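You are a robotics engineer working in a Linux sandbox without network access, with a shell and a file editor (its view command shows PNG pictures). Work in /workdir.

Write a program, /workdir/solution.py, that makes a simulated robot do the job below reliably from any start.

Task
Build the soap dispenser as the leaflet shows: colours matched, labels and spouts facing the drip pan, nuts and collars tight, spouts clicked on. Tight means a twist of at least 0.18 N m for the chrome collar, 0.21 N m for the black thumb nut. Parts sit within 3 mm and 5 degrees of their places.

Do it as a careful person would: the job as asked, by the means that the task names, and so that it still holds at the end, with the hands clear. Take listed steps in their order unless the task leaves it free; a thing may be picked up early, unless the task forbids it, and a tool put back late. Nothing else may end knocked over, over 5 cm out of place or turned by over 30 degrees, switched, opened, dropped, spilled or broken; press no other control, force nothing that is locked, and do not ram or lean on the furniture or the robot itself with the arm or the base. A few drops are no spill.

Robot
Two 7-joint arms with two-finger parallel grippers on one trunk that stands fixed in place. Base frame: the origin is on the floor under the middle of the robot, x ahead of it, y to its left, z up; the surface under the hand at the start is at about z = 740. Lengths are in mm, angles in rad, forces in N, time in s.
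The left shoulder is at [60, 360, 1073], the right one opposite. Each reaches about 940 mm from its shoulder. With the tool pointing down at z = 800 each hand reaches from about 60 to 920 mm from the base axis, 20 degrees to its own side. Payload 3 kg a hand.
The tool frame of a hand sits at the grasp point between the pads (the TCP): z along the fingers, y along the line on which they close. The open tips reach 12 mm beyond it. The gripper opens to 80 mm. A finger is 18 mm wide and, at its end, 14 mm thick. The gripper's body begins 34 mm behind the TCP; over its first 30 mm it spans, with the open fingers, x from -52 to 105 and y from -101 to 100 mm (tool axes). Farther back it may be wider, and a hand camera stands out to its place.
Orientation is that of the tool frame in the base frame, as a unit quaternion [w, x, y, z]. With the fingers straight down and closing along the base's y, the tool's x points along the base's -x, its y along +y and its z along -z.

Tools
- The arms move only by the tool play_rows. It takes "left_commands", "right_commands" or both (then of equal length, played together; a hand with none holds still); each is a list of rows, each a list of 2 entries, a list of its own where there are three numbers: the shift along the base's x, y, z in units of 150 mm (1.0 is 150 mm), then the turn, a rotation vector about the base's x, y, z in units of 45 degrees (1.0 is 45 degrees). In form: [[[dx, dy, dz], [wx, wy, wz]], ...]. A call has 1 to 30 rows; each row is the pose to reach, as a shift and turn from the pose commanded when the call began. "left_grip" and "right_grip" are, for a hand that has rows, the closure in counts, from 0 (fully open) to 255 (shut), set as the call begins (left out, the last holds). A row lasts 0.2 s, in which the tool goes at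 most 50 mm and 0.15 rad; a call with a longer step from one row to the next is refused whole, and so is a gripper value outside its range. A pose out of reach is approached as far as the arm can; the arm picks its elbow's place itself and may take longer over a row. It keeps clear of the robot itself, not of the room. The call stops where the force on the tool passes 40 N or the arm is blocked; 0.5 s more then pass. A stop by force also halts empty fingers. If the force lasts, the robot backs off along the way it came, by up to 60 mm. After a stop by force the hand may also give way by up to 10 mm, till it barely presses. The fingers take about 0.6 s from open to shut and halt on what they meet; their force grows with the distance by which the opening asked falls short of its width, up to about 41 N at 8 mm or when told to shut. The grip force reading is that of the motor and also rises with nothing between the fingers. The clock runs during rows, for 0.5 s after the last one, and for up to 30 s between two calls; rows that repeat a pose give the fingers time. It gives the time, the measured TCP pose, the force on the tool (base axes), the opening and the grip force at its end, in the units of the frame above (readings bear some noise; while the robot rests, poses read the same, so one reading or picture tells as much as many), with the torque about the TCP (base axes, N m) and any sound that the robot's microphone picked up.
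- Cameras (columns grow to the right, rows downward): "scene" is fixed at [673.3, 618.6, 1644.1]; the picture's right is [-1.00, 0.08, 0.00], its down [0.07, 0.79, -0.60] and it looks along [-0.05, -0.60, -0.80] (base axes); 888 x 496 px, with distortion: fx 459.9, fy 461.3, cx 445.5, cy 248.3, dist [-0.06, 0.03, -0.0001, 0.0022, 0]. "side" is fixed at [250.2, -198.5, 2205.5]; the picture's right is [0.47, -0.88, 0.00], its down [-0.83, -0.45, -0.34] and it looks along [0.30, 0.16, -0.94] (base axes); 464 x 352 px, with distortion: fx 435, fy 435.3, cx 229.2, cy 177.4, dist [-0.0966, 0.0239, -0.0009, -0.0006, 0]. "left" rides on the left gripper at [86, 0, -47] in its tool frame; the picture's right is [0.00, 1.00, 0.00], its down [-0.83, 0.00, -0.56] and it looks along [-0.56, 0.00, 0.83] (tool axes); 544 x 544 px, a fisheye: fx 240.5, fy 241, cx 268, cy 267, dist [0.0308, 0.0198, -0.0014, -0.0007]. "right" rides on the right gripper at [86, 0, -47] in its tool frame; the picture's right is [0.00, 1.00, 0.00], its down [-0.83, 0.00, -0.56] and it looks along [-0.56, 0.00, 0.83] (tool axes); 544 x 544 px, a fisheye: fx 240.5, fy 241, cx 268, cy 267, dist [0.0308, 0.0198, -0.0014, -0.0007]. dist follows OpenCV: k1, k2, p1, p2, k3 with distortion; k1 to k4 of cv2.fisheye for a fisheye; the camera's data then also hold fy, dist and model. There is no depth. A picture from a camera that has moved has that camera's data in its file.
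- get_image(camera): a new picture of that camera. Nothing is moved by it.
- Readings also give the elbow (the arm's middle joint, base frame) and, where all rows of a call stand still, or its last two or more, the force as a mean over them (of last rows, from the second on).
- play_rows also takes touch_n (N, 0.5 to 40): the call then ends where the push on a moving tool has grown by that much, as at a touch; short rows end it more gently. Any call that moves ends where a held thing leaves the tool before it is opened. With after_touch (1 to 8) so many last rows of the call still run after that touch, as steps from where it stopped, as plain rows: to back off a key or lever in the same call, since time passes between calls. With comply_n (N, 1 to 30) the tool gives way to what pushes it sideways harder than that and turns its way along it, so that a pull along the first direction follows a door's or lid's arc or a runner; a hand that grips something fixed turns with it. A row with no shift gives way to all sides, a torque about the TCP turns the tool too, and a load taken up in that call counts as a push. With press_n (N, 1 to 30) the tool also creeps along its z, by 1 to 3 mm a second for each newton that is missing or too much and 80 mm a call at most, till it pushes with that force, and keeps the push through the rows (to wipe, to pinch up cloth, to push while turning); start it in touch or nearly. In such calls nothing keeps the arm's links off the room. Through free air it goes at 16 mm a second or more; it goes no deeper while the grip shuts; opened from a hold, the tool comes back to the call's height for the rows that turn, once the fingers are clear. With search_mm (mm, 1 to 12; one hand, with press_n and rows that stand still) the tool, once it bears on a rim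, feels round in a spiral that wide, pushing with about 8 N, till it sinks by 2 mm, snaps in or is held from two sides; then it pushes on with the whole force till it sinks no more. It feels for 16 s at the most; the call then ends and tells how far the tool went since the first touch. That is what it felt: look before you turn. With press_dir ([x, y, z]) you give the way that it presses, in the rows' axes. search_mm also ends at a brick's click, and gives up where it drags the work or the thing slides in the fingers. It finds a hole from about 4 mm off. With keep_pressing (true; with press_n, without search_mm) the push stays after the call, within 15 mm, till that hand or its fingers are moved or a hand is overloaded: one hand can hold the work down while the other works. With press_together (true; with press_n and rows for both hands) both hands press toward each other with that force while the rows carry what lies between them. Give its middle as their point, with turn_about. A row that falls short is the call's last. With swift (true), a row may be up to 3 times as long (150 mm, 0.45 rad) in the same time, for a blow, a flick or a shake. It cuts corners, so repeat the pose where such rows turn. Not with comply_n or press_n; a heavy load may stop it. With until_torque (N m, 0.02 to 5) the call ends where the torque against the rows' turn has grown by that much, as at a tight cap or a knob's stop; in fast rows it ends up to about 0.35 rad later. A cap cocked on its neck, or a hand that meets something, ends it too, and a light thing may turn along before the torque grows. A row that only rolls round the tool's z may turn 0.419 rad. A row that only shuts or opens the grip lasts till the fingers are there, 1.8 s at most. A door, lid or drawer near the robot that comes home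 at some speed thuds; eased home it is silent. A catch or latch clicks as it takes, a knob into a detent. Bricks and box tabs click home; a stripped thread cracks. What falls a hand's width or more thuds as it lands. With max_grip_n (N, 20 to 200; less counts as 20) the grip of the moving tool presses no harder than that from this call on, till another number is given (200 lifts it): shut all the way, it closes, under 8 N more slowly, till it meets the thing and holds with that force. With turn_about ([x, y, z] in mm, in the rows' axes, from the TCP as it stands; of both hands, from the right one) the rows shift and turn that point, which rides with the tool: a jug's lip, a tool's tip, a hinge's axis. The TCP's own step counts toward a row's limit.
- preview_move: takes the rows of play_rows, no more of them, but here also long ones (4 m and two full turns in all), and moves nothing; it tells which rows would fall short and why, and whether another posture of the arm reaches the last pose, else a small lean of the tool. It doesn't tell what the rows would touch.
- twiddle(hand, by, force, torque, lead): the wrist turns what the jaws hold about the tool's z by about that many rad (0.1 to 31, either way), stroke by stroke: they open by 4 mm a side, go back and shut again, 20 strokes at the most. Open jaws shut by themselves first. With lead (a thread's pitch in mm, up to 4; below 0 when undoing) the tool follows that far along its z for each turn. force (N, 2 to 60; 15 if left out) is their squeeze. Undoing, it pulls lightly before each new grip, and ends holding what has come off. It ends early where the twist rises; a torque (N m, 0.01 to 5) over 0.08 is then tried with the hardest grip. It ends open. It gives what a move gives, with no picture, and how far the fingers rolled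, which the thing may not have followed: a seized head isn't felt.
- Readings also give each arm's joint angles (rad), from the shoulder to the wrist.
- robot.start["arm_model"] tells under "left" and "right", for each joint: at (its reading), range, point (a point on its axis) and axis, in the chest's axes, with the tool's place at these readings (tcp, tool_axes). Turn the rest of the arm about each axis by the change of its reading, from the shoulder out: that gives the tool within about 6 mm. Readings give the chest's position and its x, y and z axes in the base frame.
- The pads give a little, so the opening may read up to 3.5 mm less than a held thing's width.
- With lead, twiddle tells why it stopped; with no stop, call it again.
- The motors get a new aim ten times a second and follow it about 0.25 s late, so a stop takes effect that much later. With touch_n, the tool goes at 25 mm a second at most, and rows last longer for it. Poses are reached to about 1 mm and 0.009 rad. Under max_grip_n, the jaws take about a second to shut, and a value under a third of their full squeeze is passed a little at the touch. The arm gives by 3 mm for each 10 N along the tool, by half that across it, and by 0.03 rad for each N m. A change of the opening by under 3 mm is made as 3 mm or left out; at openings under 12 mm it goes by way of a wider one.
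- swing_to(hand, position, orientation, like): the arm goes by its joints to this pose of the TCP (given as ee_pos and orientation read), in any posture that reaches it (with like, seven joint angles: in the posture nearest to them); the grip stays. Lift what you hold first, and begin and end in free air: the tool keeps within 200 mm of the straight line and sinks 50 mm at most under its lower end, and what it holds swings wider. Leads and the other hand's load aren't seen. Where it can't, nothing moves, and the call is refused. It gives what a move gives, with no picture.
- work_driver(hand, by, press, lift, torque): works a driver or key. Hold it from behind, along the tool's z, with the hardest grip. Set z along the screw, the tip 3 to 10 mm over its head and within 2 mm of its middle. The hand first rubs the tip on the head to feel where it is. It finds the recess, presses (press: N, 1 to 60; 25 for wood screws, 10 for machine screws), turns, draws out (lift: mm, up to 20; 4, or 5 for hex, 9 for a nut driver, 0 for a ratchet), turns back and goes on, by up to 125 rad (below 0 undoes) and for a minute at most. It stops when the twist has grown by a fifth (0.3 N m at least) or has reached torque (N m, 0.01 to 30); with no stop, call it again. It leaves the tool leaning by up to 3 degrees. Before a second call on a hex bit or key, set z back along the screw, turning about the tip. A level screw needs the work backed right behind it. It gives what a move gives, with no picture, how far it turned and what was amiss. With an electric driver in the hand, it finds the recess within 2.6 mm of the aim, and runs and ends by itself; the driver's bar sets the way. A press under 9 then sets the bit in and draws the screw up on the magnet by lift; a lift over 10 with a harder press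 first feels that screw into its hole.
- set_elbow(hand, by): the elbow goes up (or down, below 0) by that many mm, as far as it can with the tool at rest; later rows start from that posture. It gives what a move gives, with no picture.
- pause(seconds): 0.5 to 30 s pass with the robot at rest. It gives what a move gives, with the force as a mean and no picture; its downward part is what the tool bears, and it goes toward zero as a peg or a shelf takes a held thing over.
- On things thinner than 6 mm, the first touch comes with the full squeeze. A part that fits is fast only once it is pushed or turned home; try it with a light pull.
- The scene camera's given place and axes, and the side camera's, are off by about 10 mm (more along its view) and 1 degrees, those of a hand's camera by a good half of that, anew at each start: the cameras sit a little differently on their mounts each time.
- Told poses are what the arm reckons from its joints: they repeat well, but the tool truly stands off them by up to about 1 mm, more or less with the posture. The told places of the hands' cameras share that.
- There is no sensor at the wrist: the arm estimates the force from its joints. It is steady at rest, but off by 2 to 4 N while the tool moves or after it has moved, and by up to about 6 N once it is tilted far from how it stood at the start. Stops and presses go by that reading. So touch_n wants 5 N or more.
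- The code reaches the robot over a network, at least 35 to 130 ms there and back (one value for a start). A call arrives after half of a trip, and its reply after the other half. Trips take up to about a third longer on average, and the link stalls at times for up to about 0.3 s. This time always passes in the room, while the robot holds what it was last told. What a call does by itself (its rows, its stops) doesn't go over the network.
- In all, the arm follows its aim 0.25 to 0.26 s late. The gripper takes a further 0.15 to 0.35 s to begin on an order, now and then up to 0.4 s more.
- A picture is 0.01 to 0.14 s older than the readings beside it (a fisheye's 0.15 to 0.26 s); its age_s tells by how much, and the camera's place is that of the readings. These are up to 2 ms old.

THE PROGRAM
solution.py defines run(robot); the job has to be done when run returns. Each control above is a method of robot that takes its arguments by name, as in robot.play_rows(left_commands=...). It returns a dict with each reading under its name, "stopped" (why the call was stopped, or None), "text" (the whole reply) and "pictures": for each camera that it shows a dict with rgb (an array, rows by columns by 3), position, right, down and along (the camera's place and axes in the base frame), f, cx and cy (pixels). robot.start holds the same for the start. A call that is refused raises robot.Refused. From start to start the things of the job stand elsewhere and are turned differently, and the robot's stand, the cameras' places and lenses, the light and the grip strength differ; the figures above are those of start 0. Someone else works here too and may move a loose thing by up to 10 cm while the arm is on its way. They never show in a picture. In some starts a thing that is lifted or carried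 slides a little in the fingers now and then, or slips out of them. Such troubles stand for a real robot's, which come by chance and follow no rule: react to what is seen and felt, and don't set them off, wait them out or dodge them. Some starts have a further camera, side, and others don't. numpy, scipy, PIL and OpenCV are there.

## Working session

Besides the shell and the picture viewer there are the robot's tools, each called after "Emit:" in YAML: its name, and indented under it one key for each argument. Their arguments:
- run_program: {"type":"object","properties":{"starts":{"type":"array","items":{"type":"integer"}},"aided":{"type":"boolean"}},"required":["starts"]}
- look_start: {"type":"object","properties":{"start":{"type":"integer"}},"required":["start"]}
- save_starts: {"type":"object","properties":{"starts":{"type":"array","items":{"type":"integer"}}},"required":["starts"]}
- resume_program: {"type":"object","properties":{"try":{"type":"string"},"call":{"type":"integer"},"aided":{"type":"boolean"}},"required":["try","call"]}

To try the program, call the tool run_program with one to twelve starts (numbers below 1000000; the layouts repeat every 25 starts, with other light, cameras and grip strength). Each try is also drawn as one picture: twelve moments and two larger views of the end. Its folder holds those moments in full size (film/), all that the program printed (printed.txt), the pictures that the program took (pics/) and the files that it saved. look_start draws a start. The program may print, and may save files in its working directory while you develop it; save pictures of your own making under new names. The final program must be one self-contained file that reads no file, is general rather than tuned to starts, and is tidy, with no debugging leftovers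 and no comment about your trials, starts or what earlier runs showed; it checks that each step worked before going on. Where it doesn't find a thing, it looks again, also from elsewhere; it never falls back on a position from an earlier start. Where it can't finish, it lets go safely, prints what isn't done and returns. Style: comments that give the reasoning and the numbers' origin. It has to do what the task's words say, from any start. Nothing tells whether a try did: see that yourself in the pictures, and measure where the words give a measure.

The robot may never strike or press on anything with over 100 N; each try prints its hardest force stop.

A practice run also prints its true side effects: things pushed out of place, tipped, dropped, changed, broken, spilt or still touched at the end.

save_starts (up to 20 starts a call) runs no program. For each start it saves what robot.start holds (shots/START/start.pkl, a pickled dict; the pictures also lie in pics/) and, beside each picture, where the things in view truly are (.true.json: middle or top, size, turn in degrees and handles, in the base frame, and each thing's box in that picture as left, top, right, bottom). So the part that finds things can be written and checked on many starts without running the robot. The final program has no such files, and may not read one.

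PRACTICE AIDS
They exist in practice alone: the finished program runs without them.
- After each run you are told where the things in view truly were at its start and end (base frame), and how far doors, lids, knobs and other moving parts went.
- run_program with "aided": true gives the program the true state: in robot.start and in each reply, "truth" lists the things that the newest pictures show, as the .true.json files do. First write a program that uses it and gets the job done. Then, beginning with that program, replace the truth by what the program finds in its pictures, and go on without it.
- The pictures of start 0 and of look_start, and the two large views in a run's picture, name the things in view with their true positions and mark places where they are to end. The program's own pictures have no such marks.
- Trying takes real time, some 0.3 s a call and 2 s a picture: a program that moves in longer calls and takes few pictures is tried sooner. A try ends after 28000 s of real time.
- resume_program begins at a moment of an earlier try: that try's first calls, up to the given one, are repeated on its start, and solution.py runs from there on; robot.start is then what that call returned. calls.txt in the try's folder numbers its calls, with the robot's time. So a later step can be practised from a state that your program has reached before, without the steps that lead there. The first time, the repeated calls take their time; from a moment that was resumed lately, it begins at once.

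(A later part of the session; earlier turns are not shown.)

Emit:
run_program:
  starts: [8,9,10,11,12,13,14,15,16,17,18,19]
  aided: true

```text
start 8: the program ran to its end; ended at 9 s after 4 calls; force stops 2, the hardest at 43 N; side effects: none; picture: runs/019_start8/film.png
truly, at the start (base frame, mm): white drip pan middle [610.0, -3.0, 755.0], turned 99.0 degrees; steel grid middle [640.0, -410.0, 758.0], turned -66.0 degrees; green flask middle [853.0, 220.0, 803.0], turned -90.0 degrees; green name tile middle [628.0, 285.0, 762.0], turned -90.0 degrees; white pump middle [858.0, -290.0, 812.0], turned -90.0 degrees; orange flask middle [853.0, 295.0, 803.0], turned -90.0 degrees; orange name tile middle [628.0, 145.0, 762.0], turned -90.0 degrees; white pump middle [858.0, -345.0, 812.0], turned -90.0 degrees; purple flask middle [853.0, 145.0, 803.0], turned -90.0 degrees; purple name tile middle [628.0, 215.0, 762.0], turned -90.0 degrees; white pump middle [858.0, -400.0, 812.0], turned -90.0 degrees; steel locking bar middle [871.0, -60.0, 762.0], turned -90.0 degrees; chrome collar middle [710.0, 288.0, 757.0], turned -147.0 degrees; green spout middle [882.0, -523.0, 751.0], turned 8.0 degrees; chrome collar middle [591.0, 155.0, 757.0], turned -22.0 degrees; orange spout middle [822.0, -271.0, 759.0], turned -180.0 degrees
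truly, at the end (base frame, mm): white drip pan middle [610.0, -3.0, 755.0], turned 99.0 degrees; steel grid middle [640.0, -410.0, 758.0], turned -66.0 degrees; green flask middle [853.0, 220.0, 803.0], turned -90.0 degrees; green name tile middle [628.0, 285.0, 762.0], turned -90.0 degrees; white pump middle [858.0, -290.0, 812.0], turned -90.0 degrees; orange flask middle [853.0, 295.0, 803.0], turned -90.0 degrees; orange name tile middle [628.0, 145.0, 762.0], turned -90.0 degrees; white pump middle [858.0, -345.0, 812.0], turned -90.0 degrees; purple flask middle [853.0, 145.0, 803.0], turned -90.0 degrees; purple name tile middle [628.0, 215.0, 762.0], turned -90.0 degrees; white pump middle [858.0, -400.0, 812.0], turned -90.0 degrees; steel locking bar middle [871.0, -60.0, 762.0], turned -90.0 degrees; chrome collar middle [710.0, 288.0, 757.0], turned -147.0 degrees; green spout middle [882.0, -523.0, 751.0], turned 8.0 degrees; chrome collar middle [591.0, 155.0, 757.0], turned -22.0 degrees; orange spout middle [822.0, -271.0, 759.0], turned -180.0 degrees
1|3 Stopped: the right hand did not get there (stopped in row 11 (right hand): the force on the tool passed its limit at 40 N (the readings are from after the stop); the commanded pose is now the measured one).
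4|9 Not done: base, bar, green tile, orange tile, purple tile, pump, pump, pump, green flask, orange flask, purple flask, pan, grid, green spout, orange spout, purple spout, nut, nut, collar, collar, collar.
t 9 calls 4 pics 0 wall 8 cpu 1

start 9: the program ran to its end; ended at 6 s after 3 calls; force stops 2, the hardest at 45 N; side effects: none; picture: runs/019_start9/film.png
truly, at the start (base frame, mm): white drip pan middle [623.0, -10.0, 755.0], turned -90.0 degrees; steel grid middle [615.0, -264.0, 758.0], turned -81.0 degrees; green flask middle [674.0, 218.0, 803.0], turned 81.0 degrees; green name tile middle [628.0, 335.0, 762.0], turned -90.0 degrees; white pump middle [858.0, -240.0, 812.0], turned -90.0 degrees; orange flask middle [853.0, 345.0, 803.0], turned -90.0 degrees; orange name tile middle [628.0, 195.0, 762.0], turned -90.0 degrees; white pump middle [858.0, -295.0, 812.0], turned -90.0 degrees; purple flask middle [853.0, 195.0, 803.0], turned -90.0 degrees; purple name tile middle [628.0, 265.0, 762.0], turned -90.0 degrees; white pump middle [858.0, -350.0, 812.0], turned -90.0 degrees; steel locking bar middle [871.0, -10.0, 762.0], turned -90.0 degrees; chrome collar middle [643.0, 405.0, 749.0], turned -18.0 degrees; green spout middle [678.0, -420.0, 749.0], turned 11.0 degrees; chrome collar middle [876.0, 262.0, 757.0], turned 159.0 degrees; orange spout middle [711.0, -204.0, 759.0], turned -75.0 degrees
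truly, at the end (base frame, mm): white drip pan middle [623.0, -10.0, 755.0], turned -90.0 degrees; steel grid middle [615.0, -264.0, 758.0], turned -81.0 degrees; green flask middle [674.0, 218.0, 803.0], turned 81.0 degrees; green name tile middle [628.0, 335.0, 762.0], turned -90.0 degrees; white pump middle [858.0, -240.0, 812.0], turned -90.0 degrees; orange flask middle [853.0, 345.0, 803.0], turned -90.0 degrees; orange name tile middle [628.0, 195.0, 762.0], turned -90.0 degrees; white pump middle [858.0, -295.0, 812.0], turned -90.0 degrees; purple flask middle [853.0, 195.0, 803.0], turned -90.0 degrees; purple name tile middle [628.0, 265.0, 762.0], turned -90.0 degrees; white pump middle [858.0, -350.0, 812.0], turned -90.0 degrees; steel locking bar middle [871.0, -10.0, 762.0], turned -90.0 degrees; chrome collar middle [643.0, 405.0, 749.0], turned -18.0 degrees; green spout middle [678.0, -420.0, 749.0], turned 11.0 degrees; chrome collar middle [876.0, 262.0, 757.0], turned 159.0 degrees; orange spout middle [711.0, -204.0, 759.0], turned -75.0 degrees
1|3 Stopped: the right hand did not get there (stopped in row 11 (right hand): the force on the tool passed its limit at 41 N (the readings are from after the stop); the commanded pose is now the measured one).
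3|6 Not done: base, bar, green tile, orange tile, purple tile, pump, pump, pump, green flask, orange flask, purple flask, pan, grid, green spout, orange spout, purple spout, nut, nut, collar, collar, collar.
t 6 calls 3 pics 0 wall 5 cpu 1

start 10: the program ran to its end; ended at 7 s after 3 calls; force stops 2, the hardest at 53 N; side effects: none; picture: runs/019_start10/film.png
truly, at the start (base frame, mm): white drip pan middle [623.0, -10.0, 755.0], turned -90.0 degrees; steel grid middle [629.0, -351.0, 758.0], turned 75.0 degrees; green flask middle [690.0, 231.0, 803.0], turned -108.0 degrees; green name tile middle [628.0, 335.0, 762.0], turned -90.0 degrees; white pump middle [858.0, -240.0, 812.0], turned -90.0 degrees; orange flask middle [884.0, 340.0, 803.0], turned -174.0 degrees; orange name tile middle [628.0, 195.0, 762.0], turned -90.0 degrees; white pump middle [858.0, -295.0, 812.0], turned -90.0 degrees; purple flask middle [872.0, 186.0, 803.0], turned -144.0 degrees; purple name tile middle [628.0, 265.0, 762.0], turned -90.0 degrees; white pump middle [858.0, -350.0, 812.0], turned -90.0 degrees; steel locking bar middle [871.0, -10.0, 762.0], turned -90.0 degrees; chrome collar middle [578.0, 239.0, 754.0], turned 143.0 degrees; green spout middle [861.0, -426.0, 751.0], turned 21.0 degrees; chrome collar middle [819.0, 265.0, 757.0], turned -145.0 degrees; orange spout middle [790.0, -218.0, 759.0], turned -177.0 degrees
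truly, at the end (base frame, mm): white drip pan middle [623.0, -10.0, 755.0], turned -90.0 degrees; steel grid middle [629.0, -351.0, 758.0], turned 75.0 degrees; green flask middle [690.0, 231.0, 803.0], turned -108.0 degrees; green name tile middle [628.0, 335.0, 762.0], turned -90.0 degrees; white pump middle [858.0, -240.0, 812.0], turned -90.0 degrees; orange flask middle [884.0, 340.0, 803.0], turned -174.0 degrees; orange name tile middle [628.0, 195.0, 762.0], turned -90.0 degrees; white pump middle [858.0, -295.0, 812.0], turned -90.0 degrees; purple flask middle [872.0, 186.0, 803.0], turned -144.0 degrees; purple name tile middle [628.0, 265.0, 762.0], turned -90.0 degrees; white pump middle [858.0, -350.0, 812.0], turned -90.0 degrees; steel locking bar middle [871.0, -10.0, 762.0], turned -90.0 degrees; chrome collar middle [578.0, 239.0, 754.0], turned 143.0 degrees; green spout middle [861.0, -426.0, 751.0], turned 21.0 degrees; chrome collar middle [819.0, 265.0, 757.0], turned -145.0 degrees; orange spout middle [790.0, -218.0, 759.0], turned -177.0 degrees
1|3 Stopped: the right hand did not get there (stopped in row 11 (right hand): the force on the tool passed its limit at 53 N (the readings are from after the stop); the commanded pose is now the measured one).
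3|7 Not done: base, bar, green tile, orange tile, purple tile, pump, pump, pump, green flask, orange flask, purple flask, pan, grid, green spout, orange spout, purple spout, nut, nut, collar, collar, collar.
t 7 calls 3 pics 0 wall 6 cpu 1

start 11: the program ran to its end; ended at 7 s after 4 calls; force stops 2, the hardest at 40 N; side effects: none; picture: runs/019_start11/film.png
truly, at the start (base frame, mm): white drip pan middle [581.0, -32.0, 754.0], turned 85.0 degrees; steel grid middle [604.0, -291.0, 758.0], turned -70.0 degrees; green flask middle [853.0, 220.0, 803.0], turned -90.0 degrees; green name tile middle [628.0, 285.0, 762.0], turned -90.0 degrees; white pump middle [858.0, -290.0, 812.0], turned -90.0 degrees; orange flask middle [779.0, 224.0, 803.0], turned -171.0 degrees; orange name tile middle [628.0, 145.0, 762.0], turned -90.0 degrees; white pump middle [858.0, -345.0, 812.0], turned -90.0 degrees; purple flask middle [878.0, 144.0, 803.0], turned 115.0 degrees; purple name tile middle [628.0, 215.0, 762.0], turned -90.0 degrees; white pump middle [858.0, -400.0, 812.0], turned -90.0 degrees; steel locking bar middle [871.0, -60.0, 762.0], turned -90.0 degrees; chrome collar middle [693.0, 302.0, 757.0], turned 106.0 degrees; green spout middle [868.0, -513.0, 751.0], turned -85.0 degrees; chrome collar middle [583.0, 151.0, 755.0], turned -65.0 degrees; orange spout middle [813.0, -266.0, 759.0], turned 178.0 degrees
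truly, at the end (base frame, mm): white drip pan middle [581.0, -32.0, 754.0], turned 85.0 degrees; steel grid middle [604.0, -291.0, 758.0], turned -70.0 degrees; green flask middle [853.0, 220.0, 803.0], turned -90.0 degrees; green name tile middle [628.0, 285.0, 762.0], turned -90.0 degrees; white pump middle [858.0, -290.0, 812.0], turned -90.0 degrees; orange flask middle [779.0, 224.0, 803.0], turned -171.0 degrees; orange name tile middle [628.0, 145.0, 762.0], turned -90.0 degrees; white pump middle [858.0, -345.0, 812.0], turned -90.0 degrees; purple flask middle [878.0, 144.0, 803.0], turned 115.0 degrees; purple name tile middle [628.0, 215.0, 762.0], turned -90.0 degrees; white pump middle [858.0, -400.0, 812.0], turned -90.0 degrees; steel locking bar middle [871.0, -60.0, 762.0], turned -90.0 degrees; chrome collar middle [693.0, 302.0, 757.0], turned 106.0 degrees; green spout middle [868.0, -513.0, 751.0], turned -85.0 degrees; chrome collar middle [583.0, 151.0, 755.0], turned -65.0 degrees; orange spout middle [813.0, -266.0, 759.0], turned 178.0 degrees
1|2 Stopped: the right hand did not get there (stopped in row 10 (right hand): the force on the tool passed its limit at 40 N (the readings are from after the stop); the commanded pose is now the measured one).
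4|7 Not done: base, bar, green tile, orange tile, purple tile, pump, pump, pump, green flask, orange flask, purple flask, pan, grid, green spout, orange spout, purple spout, nut, nut, collar, collar, collar.
t 7 calls 4 pics 0 wall 7 cpu 1

start 12: the program ran to its end; ended at 6 s after 3 calls; force stops 2, the hardest at 44 N; side effects: none; picture: runs/019_start12/film.png
truly, at the start (base frame, mm): white drip pan middle [602.0, -149.0, 755.0], turned -93.0 degrees; steel grid middle [855.0, -511.0, 756.0], turned 175.0 degrees; green flask middle [853.0, 170.0, 803.0], turned -90.0 degrees; green name tile middle [628.0, 235.0, 762.0], turned -90.0 degrees; white pump middle [858.0, -340.0, 812.0], turned -90.0 degrees; orange flask middle [853.0, 245.0, 803.0], turned -90.0 degrees; orange name tile middle [628.0, 95.0, 762.0], turned -90.0 degrees; white pump middle [858.0, -395.0, 812.0], turned -90.0 degrees; purple flask middle [944.0, 180.0, 799.0], turned 59.0 degrees; purple name tile middle [628.0, 165.0, 762.0], turned -90.0 degrees; white pump middle [858.0, -450.0, 812.0], turned -90.0 degrees; steel locking bar middle [871.0, -110.0, 762.0], turned -90.0 degrees; chrome collar middle [762.0, 204.0, 757.0], turned 62.0 degrees; green spout middle [718.0, -494.0, 759.0], turned -19.0 degrees; chrome collar middle [702.0, 253.0, 757.0], turned -89.0 degrees; orange spout middle [651.0, -328.0, 759.0], turned -115.0 degrees
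truly, at the end (base frame, mm): white drip pan middle [602.0, -149.0, 755.0], turned -93.0 degrees; steel grid middle [855.0, -511.0, 756.0], turned 175.0 degrees; green flask middle [853.0, 170.0, 803.0], turned -90.0 degrees; green name tile middle [628.0, 235.0, 762.0], turned -90.0 degrees; white pump middle [858.0, -340.0, 812.0], turned -90.0 degrees; orange flask middle [853.0, 245.0, 803.0], turned -90.0 degrees; orange name tile middle [628.0, 95.0, 762.0], turned -90.0 degrees; white pump middle [858.0, -395.0, 812.0], turned -90.0 degrees; purple flask middle [944.0, 180.0, 799.0], turned 59.0 degrees; purple name tile middle [628.0, 165.0, 762.0], turned -90.0 degrees; white pump middle [858.0, -450.0, 812.0], turned -90.0 degrees; steel locking bar middle [871.0, -110.0, 762.0], turned -90.0 degrees; chrome collar middle [762.0, 204.0, 757.0], turned 62.0 degrees; green spout middle [718.0, -494.0, 759.0], turned -19.0 degrees; chrome collar middle [702.0, 253.0, 757.0], turned -89.0 degrees; orange spout middle [651.0, -328.0, 759.0], turned -115.0 degrees
1|3 Stopped: the right hand did not get there (stopped in row 10 (right hand): the force on the tool passed its limit at 40 N (the readings are from after the stop); the commanded pose is now the measured one).
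3|6 Not done: base, bar, green tile, orange tile, purple tile, pump, pump, pump, green flask, orange flask, purple flask, pan, grid, green spout, orange spout, purple spout, nut, nut, collar, collar, collar.
t 6 calls 3 pics 0 wall 6 cpu 0

start 13: the program ran to its end; ended at 7 s after 3 calls; force stops 2, the hardest at 59 N; side effects: none; picture: runs/019_start13/film.png
truly, at the start (base frame, mm): white drip pan middle [623.0, -10.0, 755.0], turned -90.0 degrees; steel grid middle [645.0, -393.0, 758.0], turned -167.0 degrees; green flask middle [836.0, 202.0, 803.0], turned -151.0 degrees; green name tile middle [628.0, 335.0, 762.0], turned -90.0 degrees; white pump middle [858.0, -240.0, 812.0], turned -90.0 degrees; orange flask middle [845.0, 281.0, 803.0], turned -158.0 degrees; orange name tile middle [628.0, 195.0, 762.0], turned -90.0 degrees; white pump middle [858.0, -295.0, 812.0], turned -90.0 degrees; purple flask middle [941.0, 314.0, 799.0], turned -29.0 degrees; purple name tile middle [628.0, 265.0, 762.0], turned -90.0 degrees; white pump middle [858.0, -350.0, 812.0], turned -90.0 degrees; steel locking bar middle [871.0, -10.0, 762.0], turned -90.0 degrees; chrome collar middle [583.0, 267.0, 756.0], turned 108.0 degrees; green spout middle [728.0, -492.0, 751.0], turned -17.0 degrees; chrome collar middle [750.0, 276.0, 757.0], turned 172.0 degrees; orange spout middle [731.0, -212.0, 759.0], turned 126.0 degrees
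truly, at the end (base frame, mm): white drip pan middle [623.0, -10.0, 755.0], turned -90.0 degrees; steel grid middle [645.0, -393.0, 758.0], turned -167.0 degrees; green flask middle [836.0, 202.0, 803.0], turned -151.0 degrees; green name tile middle [628.0, 335.0, 762.0], turned -90.0 degrees; white pump middle [858.0, -240.0, 812.0], turned -90.0 degrees; orange flask middle [845.0, 281.0, 803.0], turned -158.0 degrees; orange name tile middle [628.0, 195.0, 762.0], turned -90.0 degrees; white pump middle [858.0, -295.0, 812.0], turned -90.0 degrees; purple flask middle [941.0, 314.0, 799.0], turned -29.0 degrees; purple name tile middle [628.0, 265.0, 762.0], turned -90.0 degrees; white pump middle [858.0, -350.0, 812.0], turned -90.0 degrees; steel locking bar middle [871.0, -10.0, 762.0], turned -90.0 degrees; chrome collar middle [583.0, 267.0, 756.0], turned 108.0 degrees; green spout middle [728.0, -492.0, 751.0], turned -17.0 degrees; chrome collar middle [750.0, 276.0, 757.0], turned 172.0 degrees; orange spout middle [731.0, -212.0, 759.0], turned 126.0 degrees
1|3 Stopped: the right hand did not get there (stopped in row 11 (right hand): the force on the tool passed its limit at 59 N (the readings are from after the stop); the commanded pose is now the measured one).
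3|7 Not done: base, bar, green tile, orange tile, purple tile, pump, pump, pump, green flask, orange flask, purple flask, pan, grid, green spout, orange spout, purple spout, nut, nut, collar, collar, collar.
t 7 calls 3 pics 0 wall 8 cpu 0

start 14: the program ran to its end; ended at 6 s after 3 calls; force stops 2, the hardest at 66 N; side effects: none; picture: runs/019_start14/film.png
truly, at the start (base frame, mm): white drip pan middle [634.0, -10.0, 755.0], turned -91.0 degrees; steel grid middle [631.0, -290.0, 758.0], turned 86.0 degrees; green flask middle [610.0, 367.0, 795.0], turned -67.0 degrees; green name tile middle [628.0, 285.0, 762.0], turned -90.0 degrees; white pump middle [858.0, -290.0, 812.0], turned -90.0 degrees; orange flask middle [898.0, 291.0, 803.0], turned -136.0 degrees; orange name tile middle [628.0, 145.0, 762.0], turned -90.0 degrees; white pump middle [858.0, -345.0, 812.0], turned -90.0 degrees; purple flask middle [865.0, 133.0, 803.0], turned -166.0 degrees; purple name tile middle [628.0, 215.0, 762.0], turned -90.0 degrees; white pump middle [858.0, -400.0, 812.0], turned -90.0 degrees; steel locking bar middle [871.0, -60.0, 762.0], turned -90.0 degrees; chrome collar middle [708.0, 214.0, 757.0], turned 56.0 degrees; green spout middle [772.0, -502.0, 751.0], turned 167.0 degrees; chrome collar middle [790.0, 212.0, 757.0], turned -78.0 degrees; orange spout middle [803.0, -289.0, 759.0], turned -1.0 degrees
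truly, at the end (base frame, mm): white drip pan middle [634.0, -10.0, 755.0], turned -91.0 degrees; steel grid middle [631.0, -290.0, 758.0], turned 86.0 degrees; green flask middle [610.0, 367.0, 795.0], turned -67.0 degrees; green name tile middle [628.0, 285.0, 762.0], turned -90.0 degrees; white pump middle [858.0, -290.0, 812.0], turned -90.0 degrees; orange flask middle [898.0, 291.0, 803.0], turned -136.0 degrees; orange name tile middle [628.0, 145.0, 762.0], turned -90.0 degrees; white pump middle [858.0, -345.0, 812.0], turned -90.0 degrees; purple flask middle [865.0, 133.0, 803.0], turned -166.0 degrees; purple name tile middle [628.0, 215.0, 762.0], turned -90.0 degrees; white pump middle [858.0, -400.0, 812.0], turned -90.0 degrees; steel locking bar middle [871.0, -60.0, 762.0], turned -90.0 degrees; chrome collar middle [708.0, 214.0, 757.0], turned 56.0 degrees; green spout middle [772.0, -502.0, 751.0], turned 167.0 degrees; chrome collar middle [790.0, 212.0, 757.0], turned -78.0 degrees; orange spout middle [803.0, -289.0, 759.0], turned -1.0 degrees
1|3 Stopped: the right hand did not get there (stopped in row 10 (right hand): the force on the tool passed its limit at 66 N (the readings are from after the stop); the commanded pose is now the measured one).
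3|6 Not done: base, bar, green tile, orange tile, purple tile, pump, pump, pump, green flask, orange flask, purple flask, pan, grid, green spout, orange spout, purple spout, nut, nut, collar, collar, collar.
t 6 calls 3 pics 0 wall 4 cpu 1

start 15: the program ran to its end; ended at 8 s after 4 calls; force stops 2, the hardest at 40 N; side effects: none; picture: runs/019_start15/film.png
truly, at the start (base frame, mm): white drip pan middle [621.0, -55.0, 755.0], turned 83.0 degrees; steel grid middle [611.0, -440.0, 758.0], turned -100.0 degrees; green flask middle [673.0, 121.0, 803.0], turned 167.0 degrees; green name tile middle [628.0, 235.0, 762.0], turned -90.0 degrees; white pump middle [858.0, -340.0, 812.0], turned -90.0 degrees; orange flask middle [735.0, 234.0, 803.0], turned -82.0 degrees; orange name tile middle [628.0, 95.0, 762.0], turned -90.0 degrees; white pump middle [858.0, -395.0, 812.0], turned -90.0 degrees; purple flask middle [883.0, 97.0, 803.0], turned -163.0 degrees; purple name tile middle [628.0, 165.0, 762.0], turned -90.0 degrees; white pump middle [858.0, -450.0, 812.0], turned -90.0 degrees; steel locking bar middle [871.0, -110.0, 762.0], turned -90.0 degrees; chrome collar middle [590.0, 165.0, 757.0], turned -149.0 degrees; green spout middle [815.0, -534.0, 751.0], turned 92.0 degrees; chrome collar middle [673.0, 257.0, 757.0], turned -91.0 degrees; orange spout middle [788.0, -325.0, 759.0], turned 151.0 degrees
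truly, at the end (base frame, mm): white drip pan middle [621.0, -55.0, 755.0], turned 83.0 degrees; steel grid middle [611.0, -440.0, 758.0], turned -100.0 degrees; green flask middle [673.0, 121.0, 803.0], turned 167.0 degrees; green name tile middle [628.0, 235.0, 762.0], turned -90.0 degrees; white pump middle [858.0, -340.0, 812.0], turned -90.0 degrees; orange flask middle [735.0, 234.0, 803.0], turned -82.0 degrees; orange name tile middle [628.0, 95.0, 762.0], turned -90.0 degrees; white pump middle [858.0, -395.0, 812.0], turned -90.0 degrees; purple flask middle [883.0, 97.0, 803.0], turned -163.0 degrees; purple name tile middle [628.0, 165.0, 762.0], turned -90.0 degrees; white pump middle [858.0, -450.0, 812.0], turned -90.0 degrees; steel locking bar middle [871.0, -110.0, 762.0], turned -90.0 degrees; chrome collar middle [590.0, 165.0, 757.0], turned -149.0 degrees; green spout middle [815.0, -534.0, 751.0], turned 92.0 degrees; chrome collar middle [673.0, 257.0, 757.0], turned -91.0 degrees; orange spout middle [788.0, -325.0, 759.0], turned 151.0 degrees
1|2 Stopped: the right hand did not get there (stopped in row 9 (right hand): the force on the tool passed its limit at 40 N (the readings are from after the stop); the commanded pose is now the measured one).
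4|8 Not done: base, bar, green tile, orange tile, purple tile, pump, pump, pump, green flask, orange flask, purple flask, pan, grid, green spout, orange spout, purple spout, nut, nut, collar, collar, collar.
t 8 calls 4 pics 0 wall 6 cpu 1

start 16: the program ran to its end; ended at 7 s after 4 calls; force stops 2, the hardest at 44 N; side effects: none; picture: runs/019_start16/film.png
truly, at the start (base frame, mm): white drip pan middle [623.0, -60.0, 755.0], turned -90.0 degrees; steel grid middle [658.0, -363.0, 758.0], turned 91.0 degrees; green flask middle [786.0, 165.0, 803.0], turned -94.0 degrees; green name tile middle [628.0, 285.0, 762.0], turned -90.0 degrees; white pump middle [858.0, -290.0, 812.0], turned -90.0 degrees; orange flask middle [692.0, 286.0, 803.0], turned 18.0 degrees; orange name tile middle [628.0, 145.0, 762.0], turned -90.0 degrees; white pump middle [858.0, -345.0, 812.0], turned -90.0 degrees; purple flask middle [939.0, 312.0, 799.0], turned 37.0 degrees; purple name tile middle [628.0, 215.0, 762.0], turned -90.0 degrees; white pump middle [858.0, -400.0, 812.0], turned -90.0 degrees; steel locking bar middle [871.0, -60.0, 762.0], turned -90.0 degrees; chrome collar middle [878.0, 150.0, 757.0], turned 55.0 degrees; green spout middle [806.0, -442.0, 764.0], turned 174.0 degrees; chrome collar middle [704.0, 360.0, 749.0], turned -12.0 degrees; orange spout middle [788.0, -269.0, 759.0], turned -89.0 degrees
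truly, at the end (base frame, mm): white drip pan middle [623.0, -60.0, 755.0], turned -90.0 degrees; steel grid middle [658.0, -363.0, 758.0], turned 91.0 degrees; green flask middle [786.0, 165.0, 803.0], turned -94.0 degrees; green name tile middle [628.0, 285.0, 762.0], turned -90.0 degrees; white pump middle [858.0, -290.0, 812.0], turned -90.0 degrees; orange flask middle [692.0, 286.0, 803.0], turned 18.0 degrees; orange name tile middle [628.0, 145.0, 762.0], turned -90.0 degrees; white pump middle [858.0, -345.0, 812.0], turned -90.0 degrees; purple flask middle [939.0, 312.0, 799.0], turned 37.0 degrees; purple name tile middle [628.0, 215.0, 762.0], turned -90.0 degrees; white pump middle [858.0, -400.0, 812.0], turned -90.0 degrees; steel locking bar middle [871.0, -60.0, 762.0], turned -90.0 degrees; chrome collar middle [878.0, 150.0, 757.0], turned 55.0 degrees; green spout middle [806.0, -442.0, 764.0], turned 174.0 degrees; chrome collar middle [704.0, 360.0, 749.0], turned -12.0 degrees; orange spout middle [788.0, -269.0, 759.0], turned -89.0 degrees
1|3 Stopped: the right hand did not get there (stopped in row 11 (right hand): the force on the tool passed its limit at 40 N (the readings are from after the stop); the commanded pose is now the measured one).
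4|7 Not done: base, bar, green tile, orange tile, purple tile, pump, pump, pump, green flask, orange flask, purple flask, pan, grid, green spout, orange spout, purple spout, nut, nut, collar, collar, collar.
t 7 calls 4 pics 0 wall 6 cpu 1

start 17: the program ran to its end; ended at 6 s after 3 calls; force stops 2, the hardest at 40 N; side effects: none; picture: runs/019_start17/film.png
truly, at the start (base frame, mm): white drip pan middle [617.0, -26.0, 755.0], turned 86.0 degrees; steel grid middle [677.0, -446.0, 758.0], turned 101.0 degrees; green flask middle [681.0, 213.0, 803.0], turned 68.0 degrees; green name tile middle [628.0, 285.0, 762.0], turned -90.0 degrees; white pump middle [858.0, -290.0, 812.0], turned -90.0 degrees; orange flask middle [682.0, 303.0, 803.0], turned 83.0 degrees; orange name tile middle [628.0, 145.0, 762.0], turned -90.0 degrees; white pump middle [858.0, -345.0, 812.0], turned -90.0 degrees; purple flask middle [942.0, 256.0, 799.0], turned -144.0 degrees; purple name tile middle [628.0, 215.0, 762.0], turned -90.0 degrees; white pump middle [858.0, -400.0, 812.0], turned -90.0 degrees; steel locking bar middle [871.0, -60.0, 762.0], turned -90.0 degrees; chrome collar middle [589.0, 148.0, 757.0], turned -79.0 degrees; green spout middle [834.0, -502.0, 751.0], turned -14.0 degrees; chrome collar middle [770.0, 264.0, 757.0], turned 18.0 degrees; orange spout middle [750.0, -275.0, 759.0], turned -90.0 degrees
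truly, at the end (base frame, mm): white drip pan middle [617.0, -26.0, 755.0], turned 86.0 degrees; steel grid middle [677.0, -446.0, 758.0], turned 101.0 degrees; green flask middle [681.0, 213.0, 803.0], turned 68.0 degrees; green name tile middle [628.0, 285.0, 762.0], turned -90.0 degrees; white pump middle [858.0, -290.0, 812.0], turned -90.0 degrees; orange flask middle [682.0, 303.0, 803.0], turned 83.0 degrees; orange name tile middle [628.0, 145.0, 762.0], turned -90.0 degrees; white pump middle [858.0, -345.0, 812.0], turned -90.0 degrees; purple flask middle [942.0, 256.0, 799.0], turned -144.0 degrees; purple name tile middle [628.0, 215.0, 762.0], turned -90.0 degrees; white pump middle [858.0, -400.0, 812.0], turned -90.0 degrees; steel locking bar middle [871.0, -60.0, 762.0], turned -90.0 degrees; chrome collar middle [589.0, 148.0, 757.0], turned -79.0 degrees; green spout middle [834.0, -502.0, 751.0], turned -14.0 degrees; chrome collar middle [770.0, 264.0, 757.0], turned 18.0 degrees; orange spout middle [750.0, -275.0, 759.0], turned -90.0 degrees
1|2 Stopped: the right hand did not get there (stopped in row 10 (right hand): the force on the tool passed its limit at 40 N (the readings are from after the stop); the commanded pose is now the measured one).
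3|6 Not done: base, bar, green tile, orange tile, purple tile, pump, pump, pump, green flask, orange flask, purple flask, pan, grid, green spout, orange spout, purple spout, nut, nut, collar, collar, collar.
t 6 calls 3 pics 0 wall 4 cpu 1

start 18: the program ran to its end; ended at 9 s after 4 calls; force stops 2, the hardest at 59 N; side effects: none; picture: runs/019_start18/film.png
truly, at the start (base frame, mm): white drip pan middle [607.0, -160.0, 755.0], turned 75.0 degrees; steel grid middle [649.0, -387.0, 758.0], turned 179.0 degrees; green flask middle [796.0, 158.0, 803.0], turned 14.0 degrees; green name tile middle [628.0, 235.0, 762.0], turned -90.0 degrees; white pump middle [858.0, -340.0, 812.0], turned -90.0 degrees; orange flask middle [885.0, 237.0, 803.0], turned -173.0 degrees; orange name tile middle [628.0, 95.0, 762.0], turned -90.0 degrees; white pump middle [858.0, -395.0, 812.0], turned -90.0 degrees; purple flask middle [882.0, 94.0, 803.0], turned 51.0 degrees; purple name tile middle [628.0, 165.0, 762.0], turned -90.0 degrees; white pump middle [858.0, -450.0, 812.0], turned -90.0 degrees; steel locking bar middle [871.0, -110.0, 762.0], turned -90.0 degrees; chrome collar middle [700.0, 276.0, 757.0], turned 108.0 degrees; green spout middle [651.0, -486.0, 759.0], turned -90.0 degrees; chrome collar middle [762.0, 286.0, 755.0], turned 88.0 degrees; orange spout middle [750.0, -325.0, 759.0], turned -90.0 degrees
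truly, at the end (base frame, mm): white drip pan middle [607.0, -160.0, 755.0], turned 75.0 degrees; steel grid middle [649.0, -387.0, 758.0], turned 179.0 degrees; green flask middle [796.0, 158.0, 803.0], turned 14.0 degrees; green name tile middle [628.0, 235.0, 762.0], turned -90.0 degrees; white pump middle [858.0, -340.0, 812.0], turned -90.0 degrees; orange flask middle [885.0, 237.0, 803.0], turned -173.0 degrees; orange name tile middle [628.0, 95.0, 762.0], turned -90.0 degrees; white pump middle [858.0, -395.0, 812.0], turned -90.0 degrees; purple flask middle [882.0, 94.0, 803.0], turned 51.0 degrees; purple name tile middle [628.0, 165.0, 762.0], turned -90.0 degrees; white pump middle [858.0, -450.0, 812.0], turned -90.0 degrees; steel locking bar middle [871.0, -110.0, 762.0], turned -90.0 degrees; chrome collar middle [700.0, 276.0, 757.0], turned 108.0 degrees; green spout middle [651.0, -486.0, 759.0], turned -90.0 degrees; chrome collar middle [762.0, 286.0, 755.0], turned 88.0 degrees; orange spout middle [750.0, -325.0, 759.0], turned -90.0 degrees
1|3 Stopped: the right hand did not get there (stopped in row 10 (right hand): the force on the tool passed its limit at 40 N (the readings are from after the stop); the commanded pose is now the measured one).
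4|9 Not done: base, bar, green tile, orange tile, purple tile, pump, pump, pump, green flask, orange flask, purple flask, pan, grid, green spout, orange spout, purple spout, nut, nut, collar, collar, collar.
t 9 calls 4 pics 0 wall 8 cpu 1

start 19: the program ran to its end; ended at 1567 s after 768 calls; force stops 3, the hardest at 40 N; side effects: none; picture: runs/019_start19/film.png
truly, at the start (base frame, mm): white drip pan middle [623.0, -160.0, 755.0], turned -90.0 degrees; steel grid middle [613.0, -374.0, 758.0], turned 67.0 degrees; green flask middle [698.0, 165.0, 803.0], turned 39.0 degrees; green name tile middle [628.0, 185.0, 762.0], turned -90.0 degrees; white pump middle [858.0, -390.0, 812.0], turned -90.0 degrees; orange flask middle [697.0, 73.0, 803.0], turned 98.0 degrees; orange name tile middle [628.0, 45.0, 762.0], turned -90.0 degrees; white pump middle [858.0, -445.0, 812.0], turned -90.0 degrees; purple flask middle [802.0, 38.0, 803.0], turned -33.0 degrees; purple name tile middle [628.0, 115.0, 762.0], turned -90.0 degrees; white pump middle [858.0, -500.0, 812.0], turned -90.0 degrees; steel locking bar middle [871.0, -160.0, 762.0], turned -90.0 degrees; chrome collar middle [619.0, 255.0, 749.0], turned 153.0 degrees; green spout middle [782.0, -533.0, 759.0], turned -126.0 degrees; chrome collar middle [830.0, 183.0, 757.0], turned 44.0 degrees; orange spout middle [714.0, -356.0, 759.0], turned -132.0 degrees
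truly, at the end (base frame, mm): white drip pan middle [714.0, -160.0, 767.0], turned -90.0 degrees; steel grid middle [715.0, -160.0, 774.0], turned 90.0 degrees; green flask middle [784.0, -88.0, 815.0], turned -91.0 degrees; green name tile middle [749.0, -88.0, 774.0], turned -90.0 degrees; white pump middle [783.0, -88.0, 841.0], turned -82.0 degrees; orange flask middle [783.0, -161.0, 815.0], turned -90.0 degrees; orange name tile middle [749.0, -160.0, 774.0], turned -90.0 degrees; white pump middle [783.0, -161.0, 841.0], turned -76.0 degrees; purple flask middle [783.0, -232.0, 815.0], turned -91.0 degrees; purple name tile middle [748.0, -232.0, 774.0], turned -90.0 degrees; white pump middle [783.0, -232.0, 841.0], turned -61.0 degrees; steel locking bar middle [783.0, -160.0, 853.0], turned -90.0 degrees; chrome collar middle [784.0, -88.0, 868.0], turned 79.0 degrees; green spout middle [761.0, -89.0, 903.0], turned -90.0 degrees; chrome collar middle [783.0, -161.0, 868.0], turned -75.0 degrees; orange spout middle [760.0, -163.0, 903.0], turned -85.0 degrees
237|498 nut: it is not where it was
640|1256 purple spout: the jaws shut to 0.0 mm, not 69.3
665|1317 purple spout: the jaws shut to 22.6 mm, not 69.3
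711|1435 purple spout: the jaws shut to 0.0 mm, not 69.3
^^
  File "solution.py", line 1964, in build
    self.confirm([world.base, *order], self.look_round(points, 4, (HIGH + 45, HIGH + 90)))
    ~~~~~~~~~~~~^^^^^^^^^^^^^^^^^^^^^^^^^^^^^^^^^^^^^^^^^^^^^^^^^^^^^^^^^^^^^^^^^^^^^^^^^^
  File "solution.py", line 1855, in confirm
    evidence, T = world.refine_base(views)
                  ~~~~~~~~~~~~~~~~~^^^^^^^
  File "solution.py", line 2363, in g
    r = f(*a, **k)
  File "solution.py", line 1026, in refine_base
    T = fit(whole, self.base.T, views, others, FLAT, reaches=CLOSE_UP)
  File "solution.py", line 684, in fit
    moved = screw(robust_step(*map(np.concatenate, zip(*rows)), stiffness(doubt), unscrew(moved), 0.3 * reach)) @ moved
                  ~~~~~~~~~~~^^^^^^^^^^^^^^^^^^^^^^^^^^^^^^^^^^^^^^^^^^^^^^^^^^^^^^^^^^^^^^^^^^^^^^^^^^^^^^^^^
TypeError: robust_step() missing 3 required positional arguments: 'prior', 'offset', and 'scale'

t 1567 calls 768 pics 154 wall 1935 cpu 111
```

```bash
cd /workdir; for i in 8 9 10 11 12 13 14 15 16 17 18 19; do head -2 runs/019_start$i/log.txt | grep ' r ' | head -1 | cut -c1-150; done; ls runs/019_start14/film
```

```text
1|3     r travel 11 536.5,-569.5,1040.2 d 16.5,100.5,10.2 a0.3 F -1.9,4.2,0.6 Mz0.04 j-0.398 q-0.1,-0.0,-0.3,-0.0 g79.9/0 11 (right hand): the force o
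1|3     r travel 12 525.3,-519.4,1047.2 d 5.3,150.6,17.2 a1.0 F -0.1,8.5,-0.8 Mz-0.02 j-0.272 q-0.0,-0.1,-0.3,-0.1 g79.9/0 11 (right hand): the force 
1|3     r travel 12 534.7,-519.3,1030.6 d 14.7,150.7,0.6 a0.5 F 1.4,5.0,2.4 Mz-0.26 j-0.295 q-0.0,-0.1,-0.3,-0.0 g80.0/0 11 (right hand): the force on
1|2     r travel 10 515.9,-571.7,1023.3 d -4.1,98.3,-6.7 a2.4 F 1.2,1.1,-0.3 Mz-0.15 j-0.372 q-0.1,-0.1,-0.3,-0.0 g80.0/0 10 (right hand): the force o
1|3     r travel 10 519.4,-618.6,1030.7 d -0.6,51.4,0.7 a1.2 F -0.7,4.5,1.7 Mz-0.13 j-0.501 q-0.2,-0.0,-0.3,0.0 g80.0/0 10 (right hand): the force on 
1|3     r travel 12 540.3,-519.2,1043.1 d 20.3,150.8,13.1 a0.3 F 0.0,4.9,1.0 Mz-0.05 j-0.298 q-0.0,-0.1,-0.3,-0.0 g80.2/0 11 (right hand): the force o
1|3     r travel 10 532.4,-570.0,1039.8 d 12.4,100.0,9.8 a0.9 F -1.4,6.2,1.4 Mz0.03 j-0.386 q-0.1,-0.1,-0.3,-0.0 g79.9/0 10 (right hand): the force on
1|2     r travel 9 515.6,-621.5,1032.4 d -4.4,48.5,2.4 a1.4 F 1.4,1.1,-0.1 Mz-0.15 j-0.490 q-0.2,-0.0,-0.3,-0.0 g79.9/0 9 (right hand): the force on t
1|3     r travel 11 532.4,-570.4,1026.6 d 12.4,99.6,-3.4 a0.6 F 0.0,6.8,1.0 Mz-0.11 j-0.394 q-0.1,-0.0,-0.3,-0.0 g80.1/0 11 (right hand): the force on
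1|2     r travel 10 519.0,-569.4,1040.4 d -1.0,100.6,10.4 a1.9 F 1.1,1.9,1.8 Mz-0.04 j-0.370 q-0.1,-0.1,-0.3,-0.0 g80.1/0 10 (right hand): the force o
1|3     r travel 10 526.7,-619.9,1033.6 d 6.7,50.1,3.6 a0.4 F 2.0,4.1,-0.6 Mz0.00 j-0.497 q-0.2,0.0,-0.3,-0.0 g80.1/0 10 (right hand): the force on th
1|2     r travel 8 519.8,-669.6,1029.7 d -0.2,0.4,-0.3 a0.3 F -1.4,4.2,1.4 Mz0.07 j-0.611 q-0.3,0.1,-0.3,0.0 g79.9/0  
00_0s.png
01_0s.png
02_0s.png
03_6s.png
04_6s.png
05_6s.png
06_6s.png
07_6s.png
08_6s.png
09_6s.png
10_6s.png
11_6s.png
```

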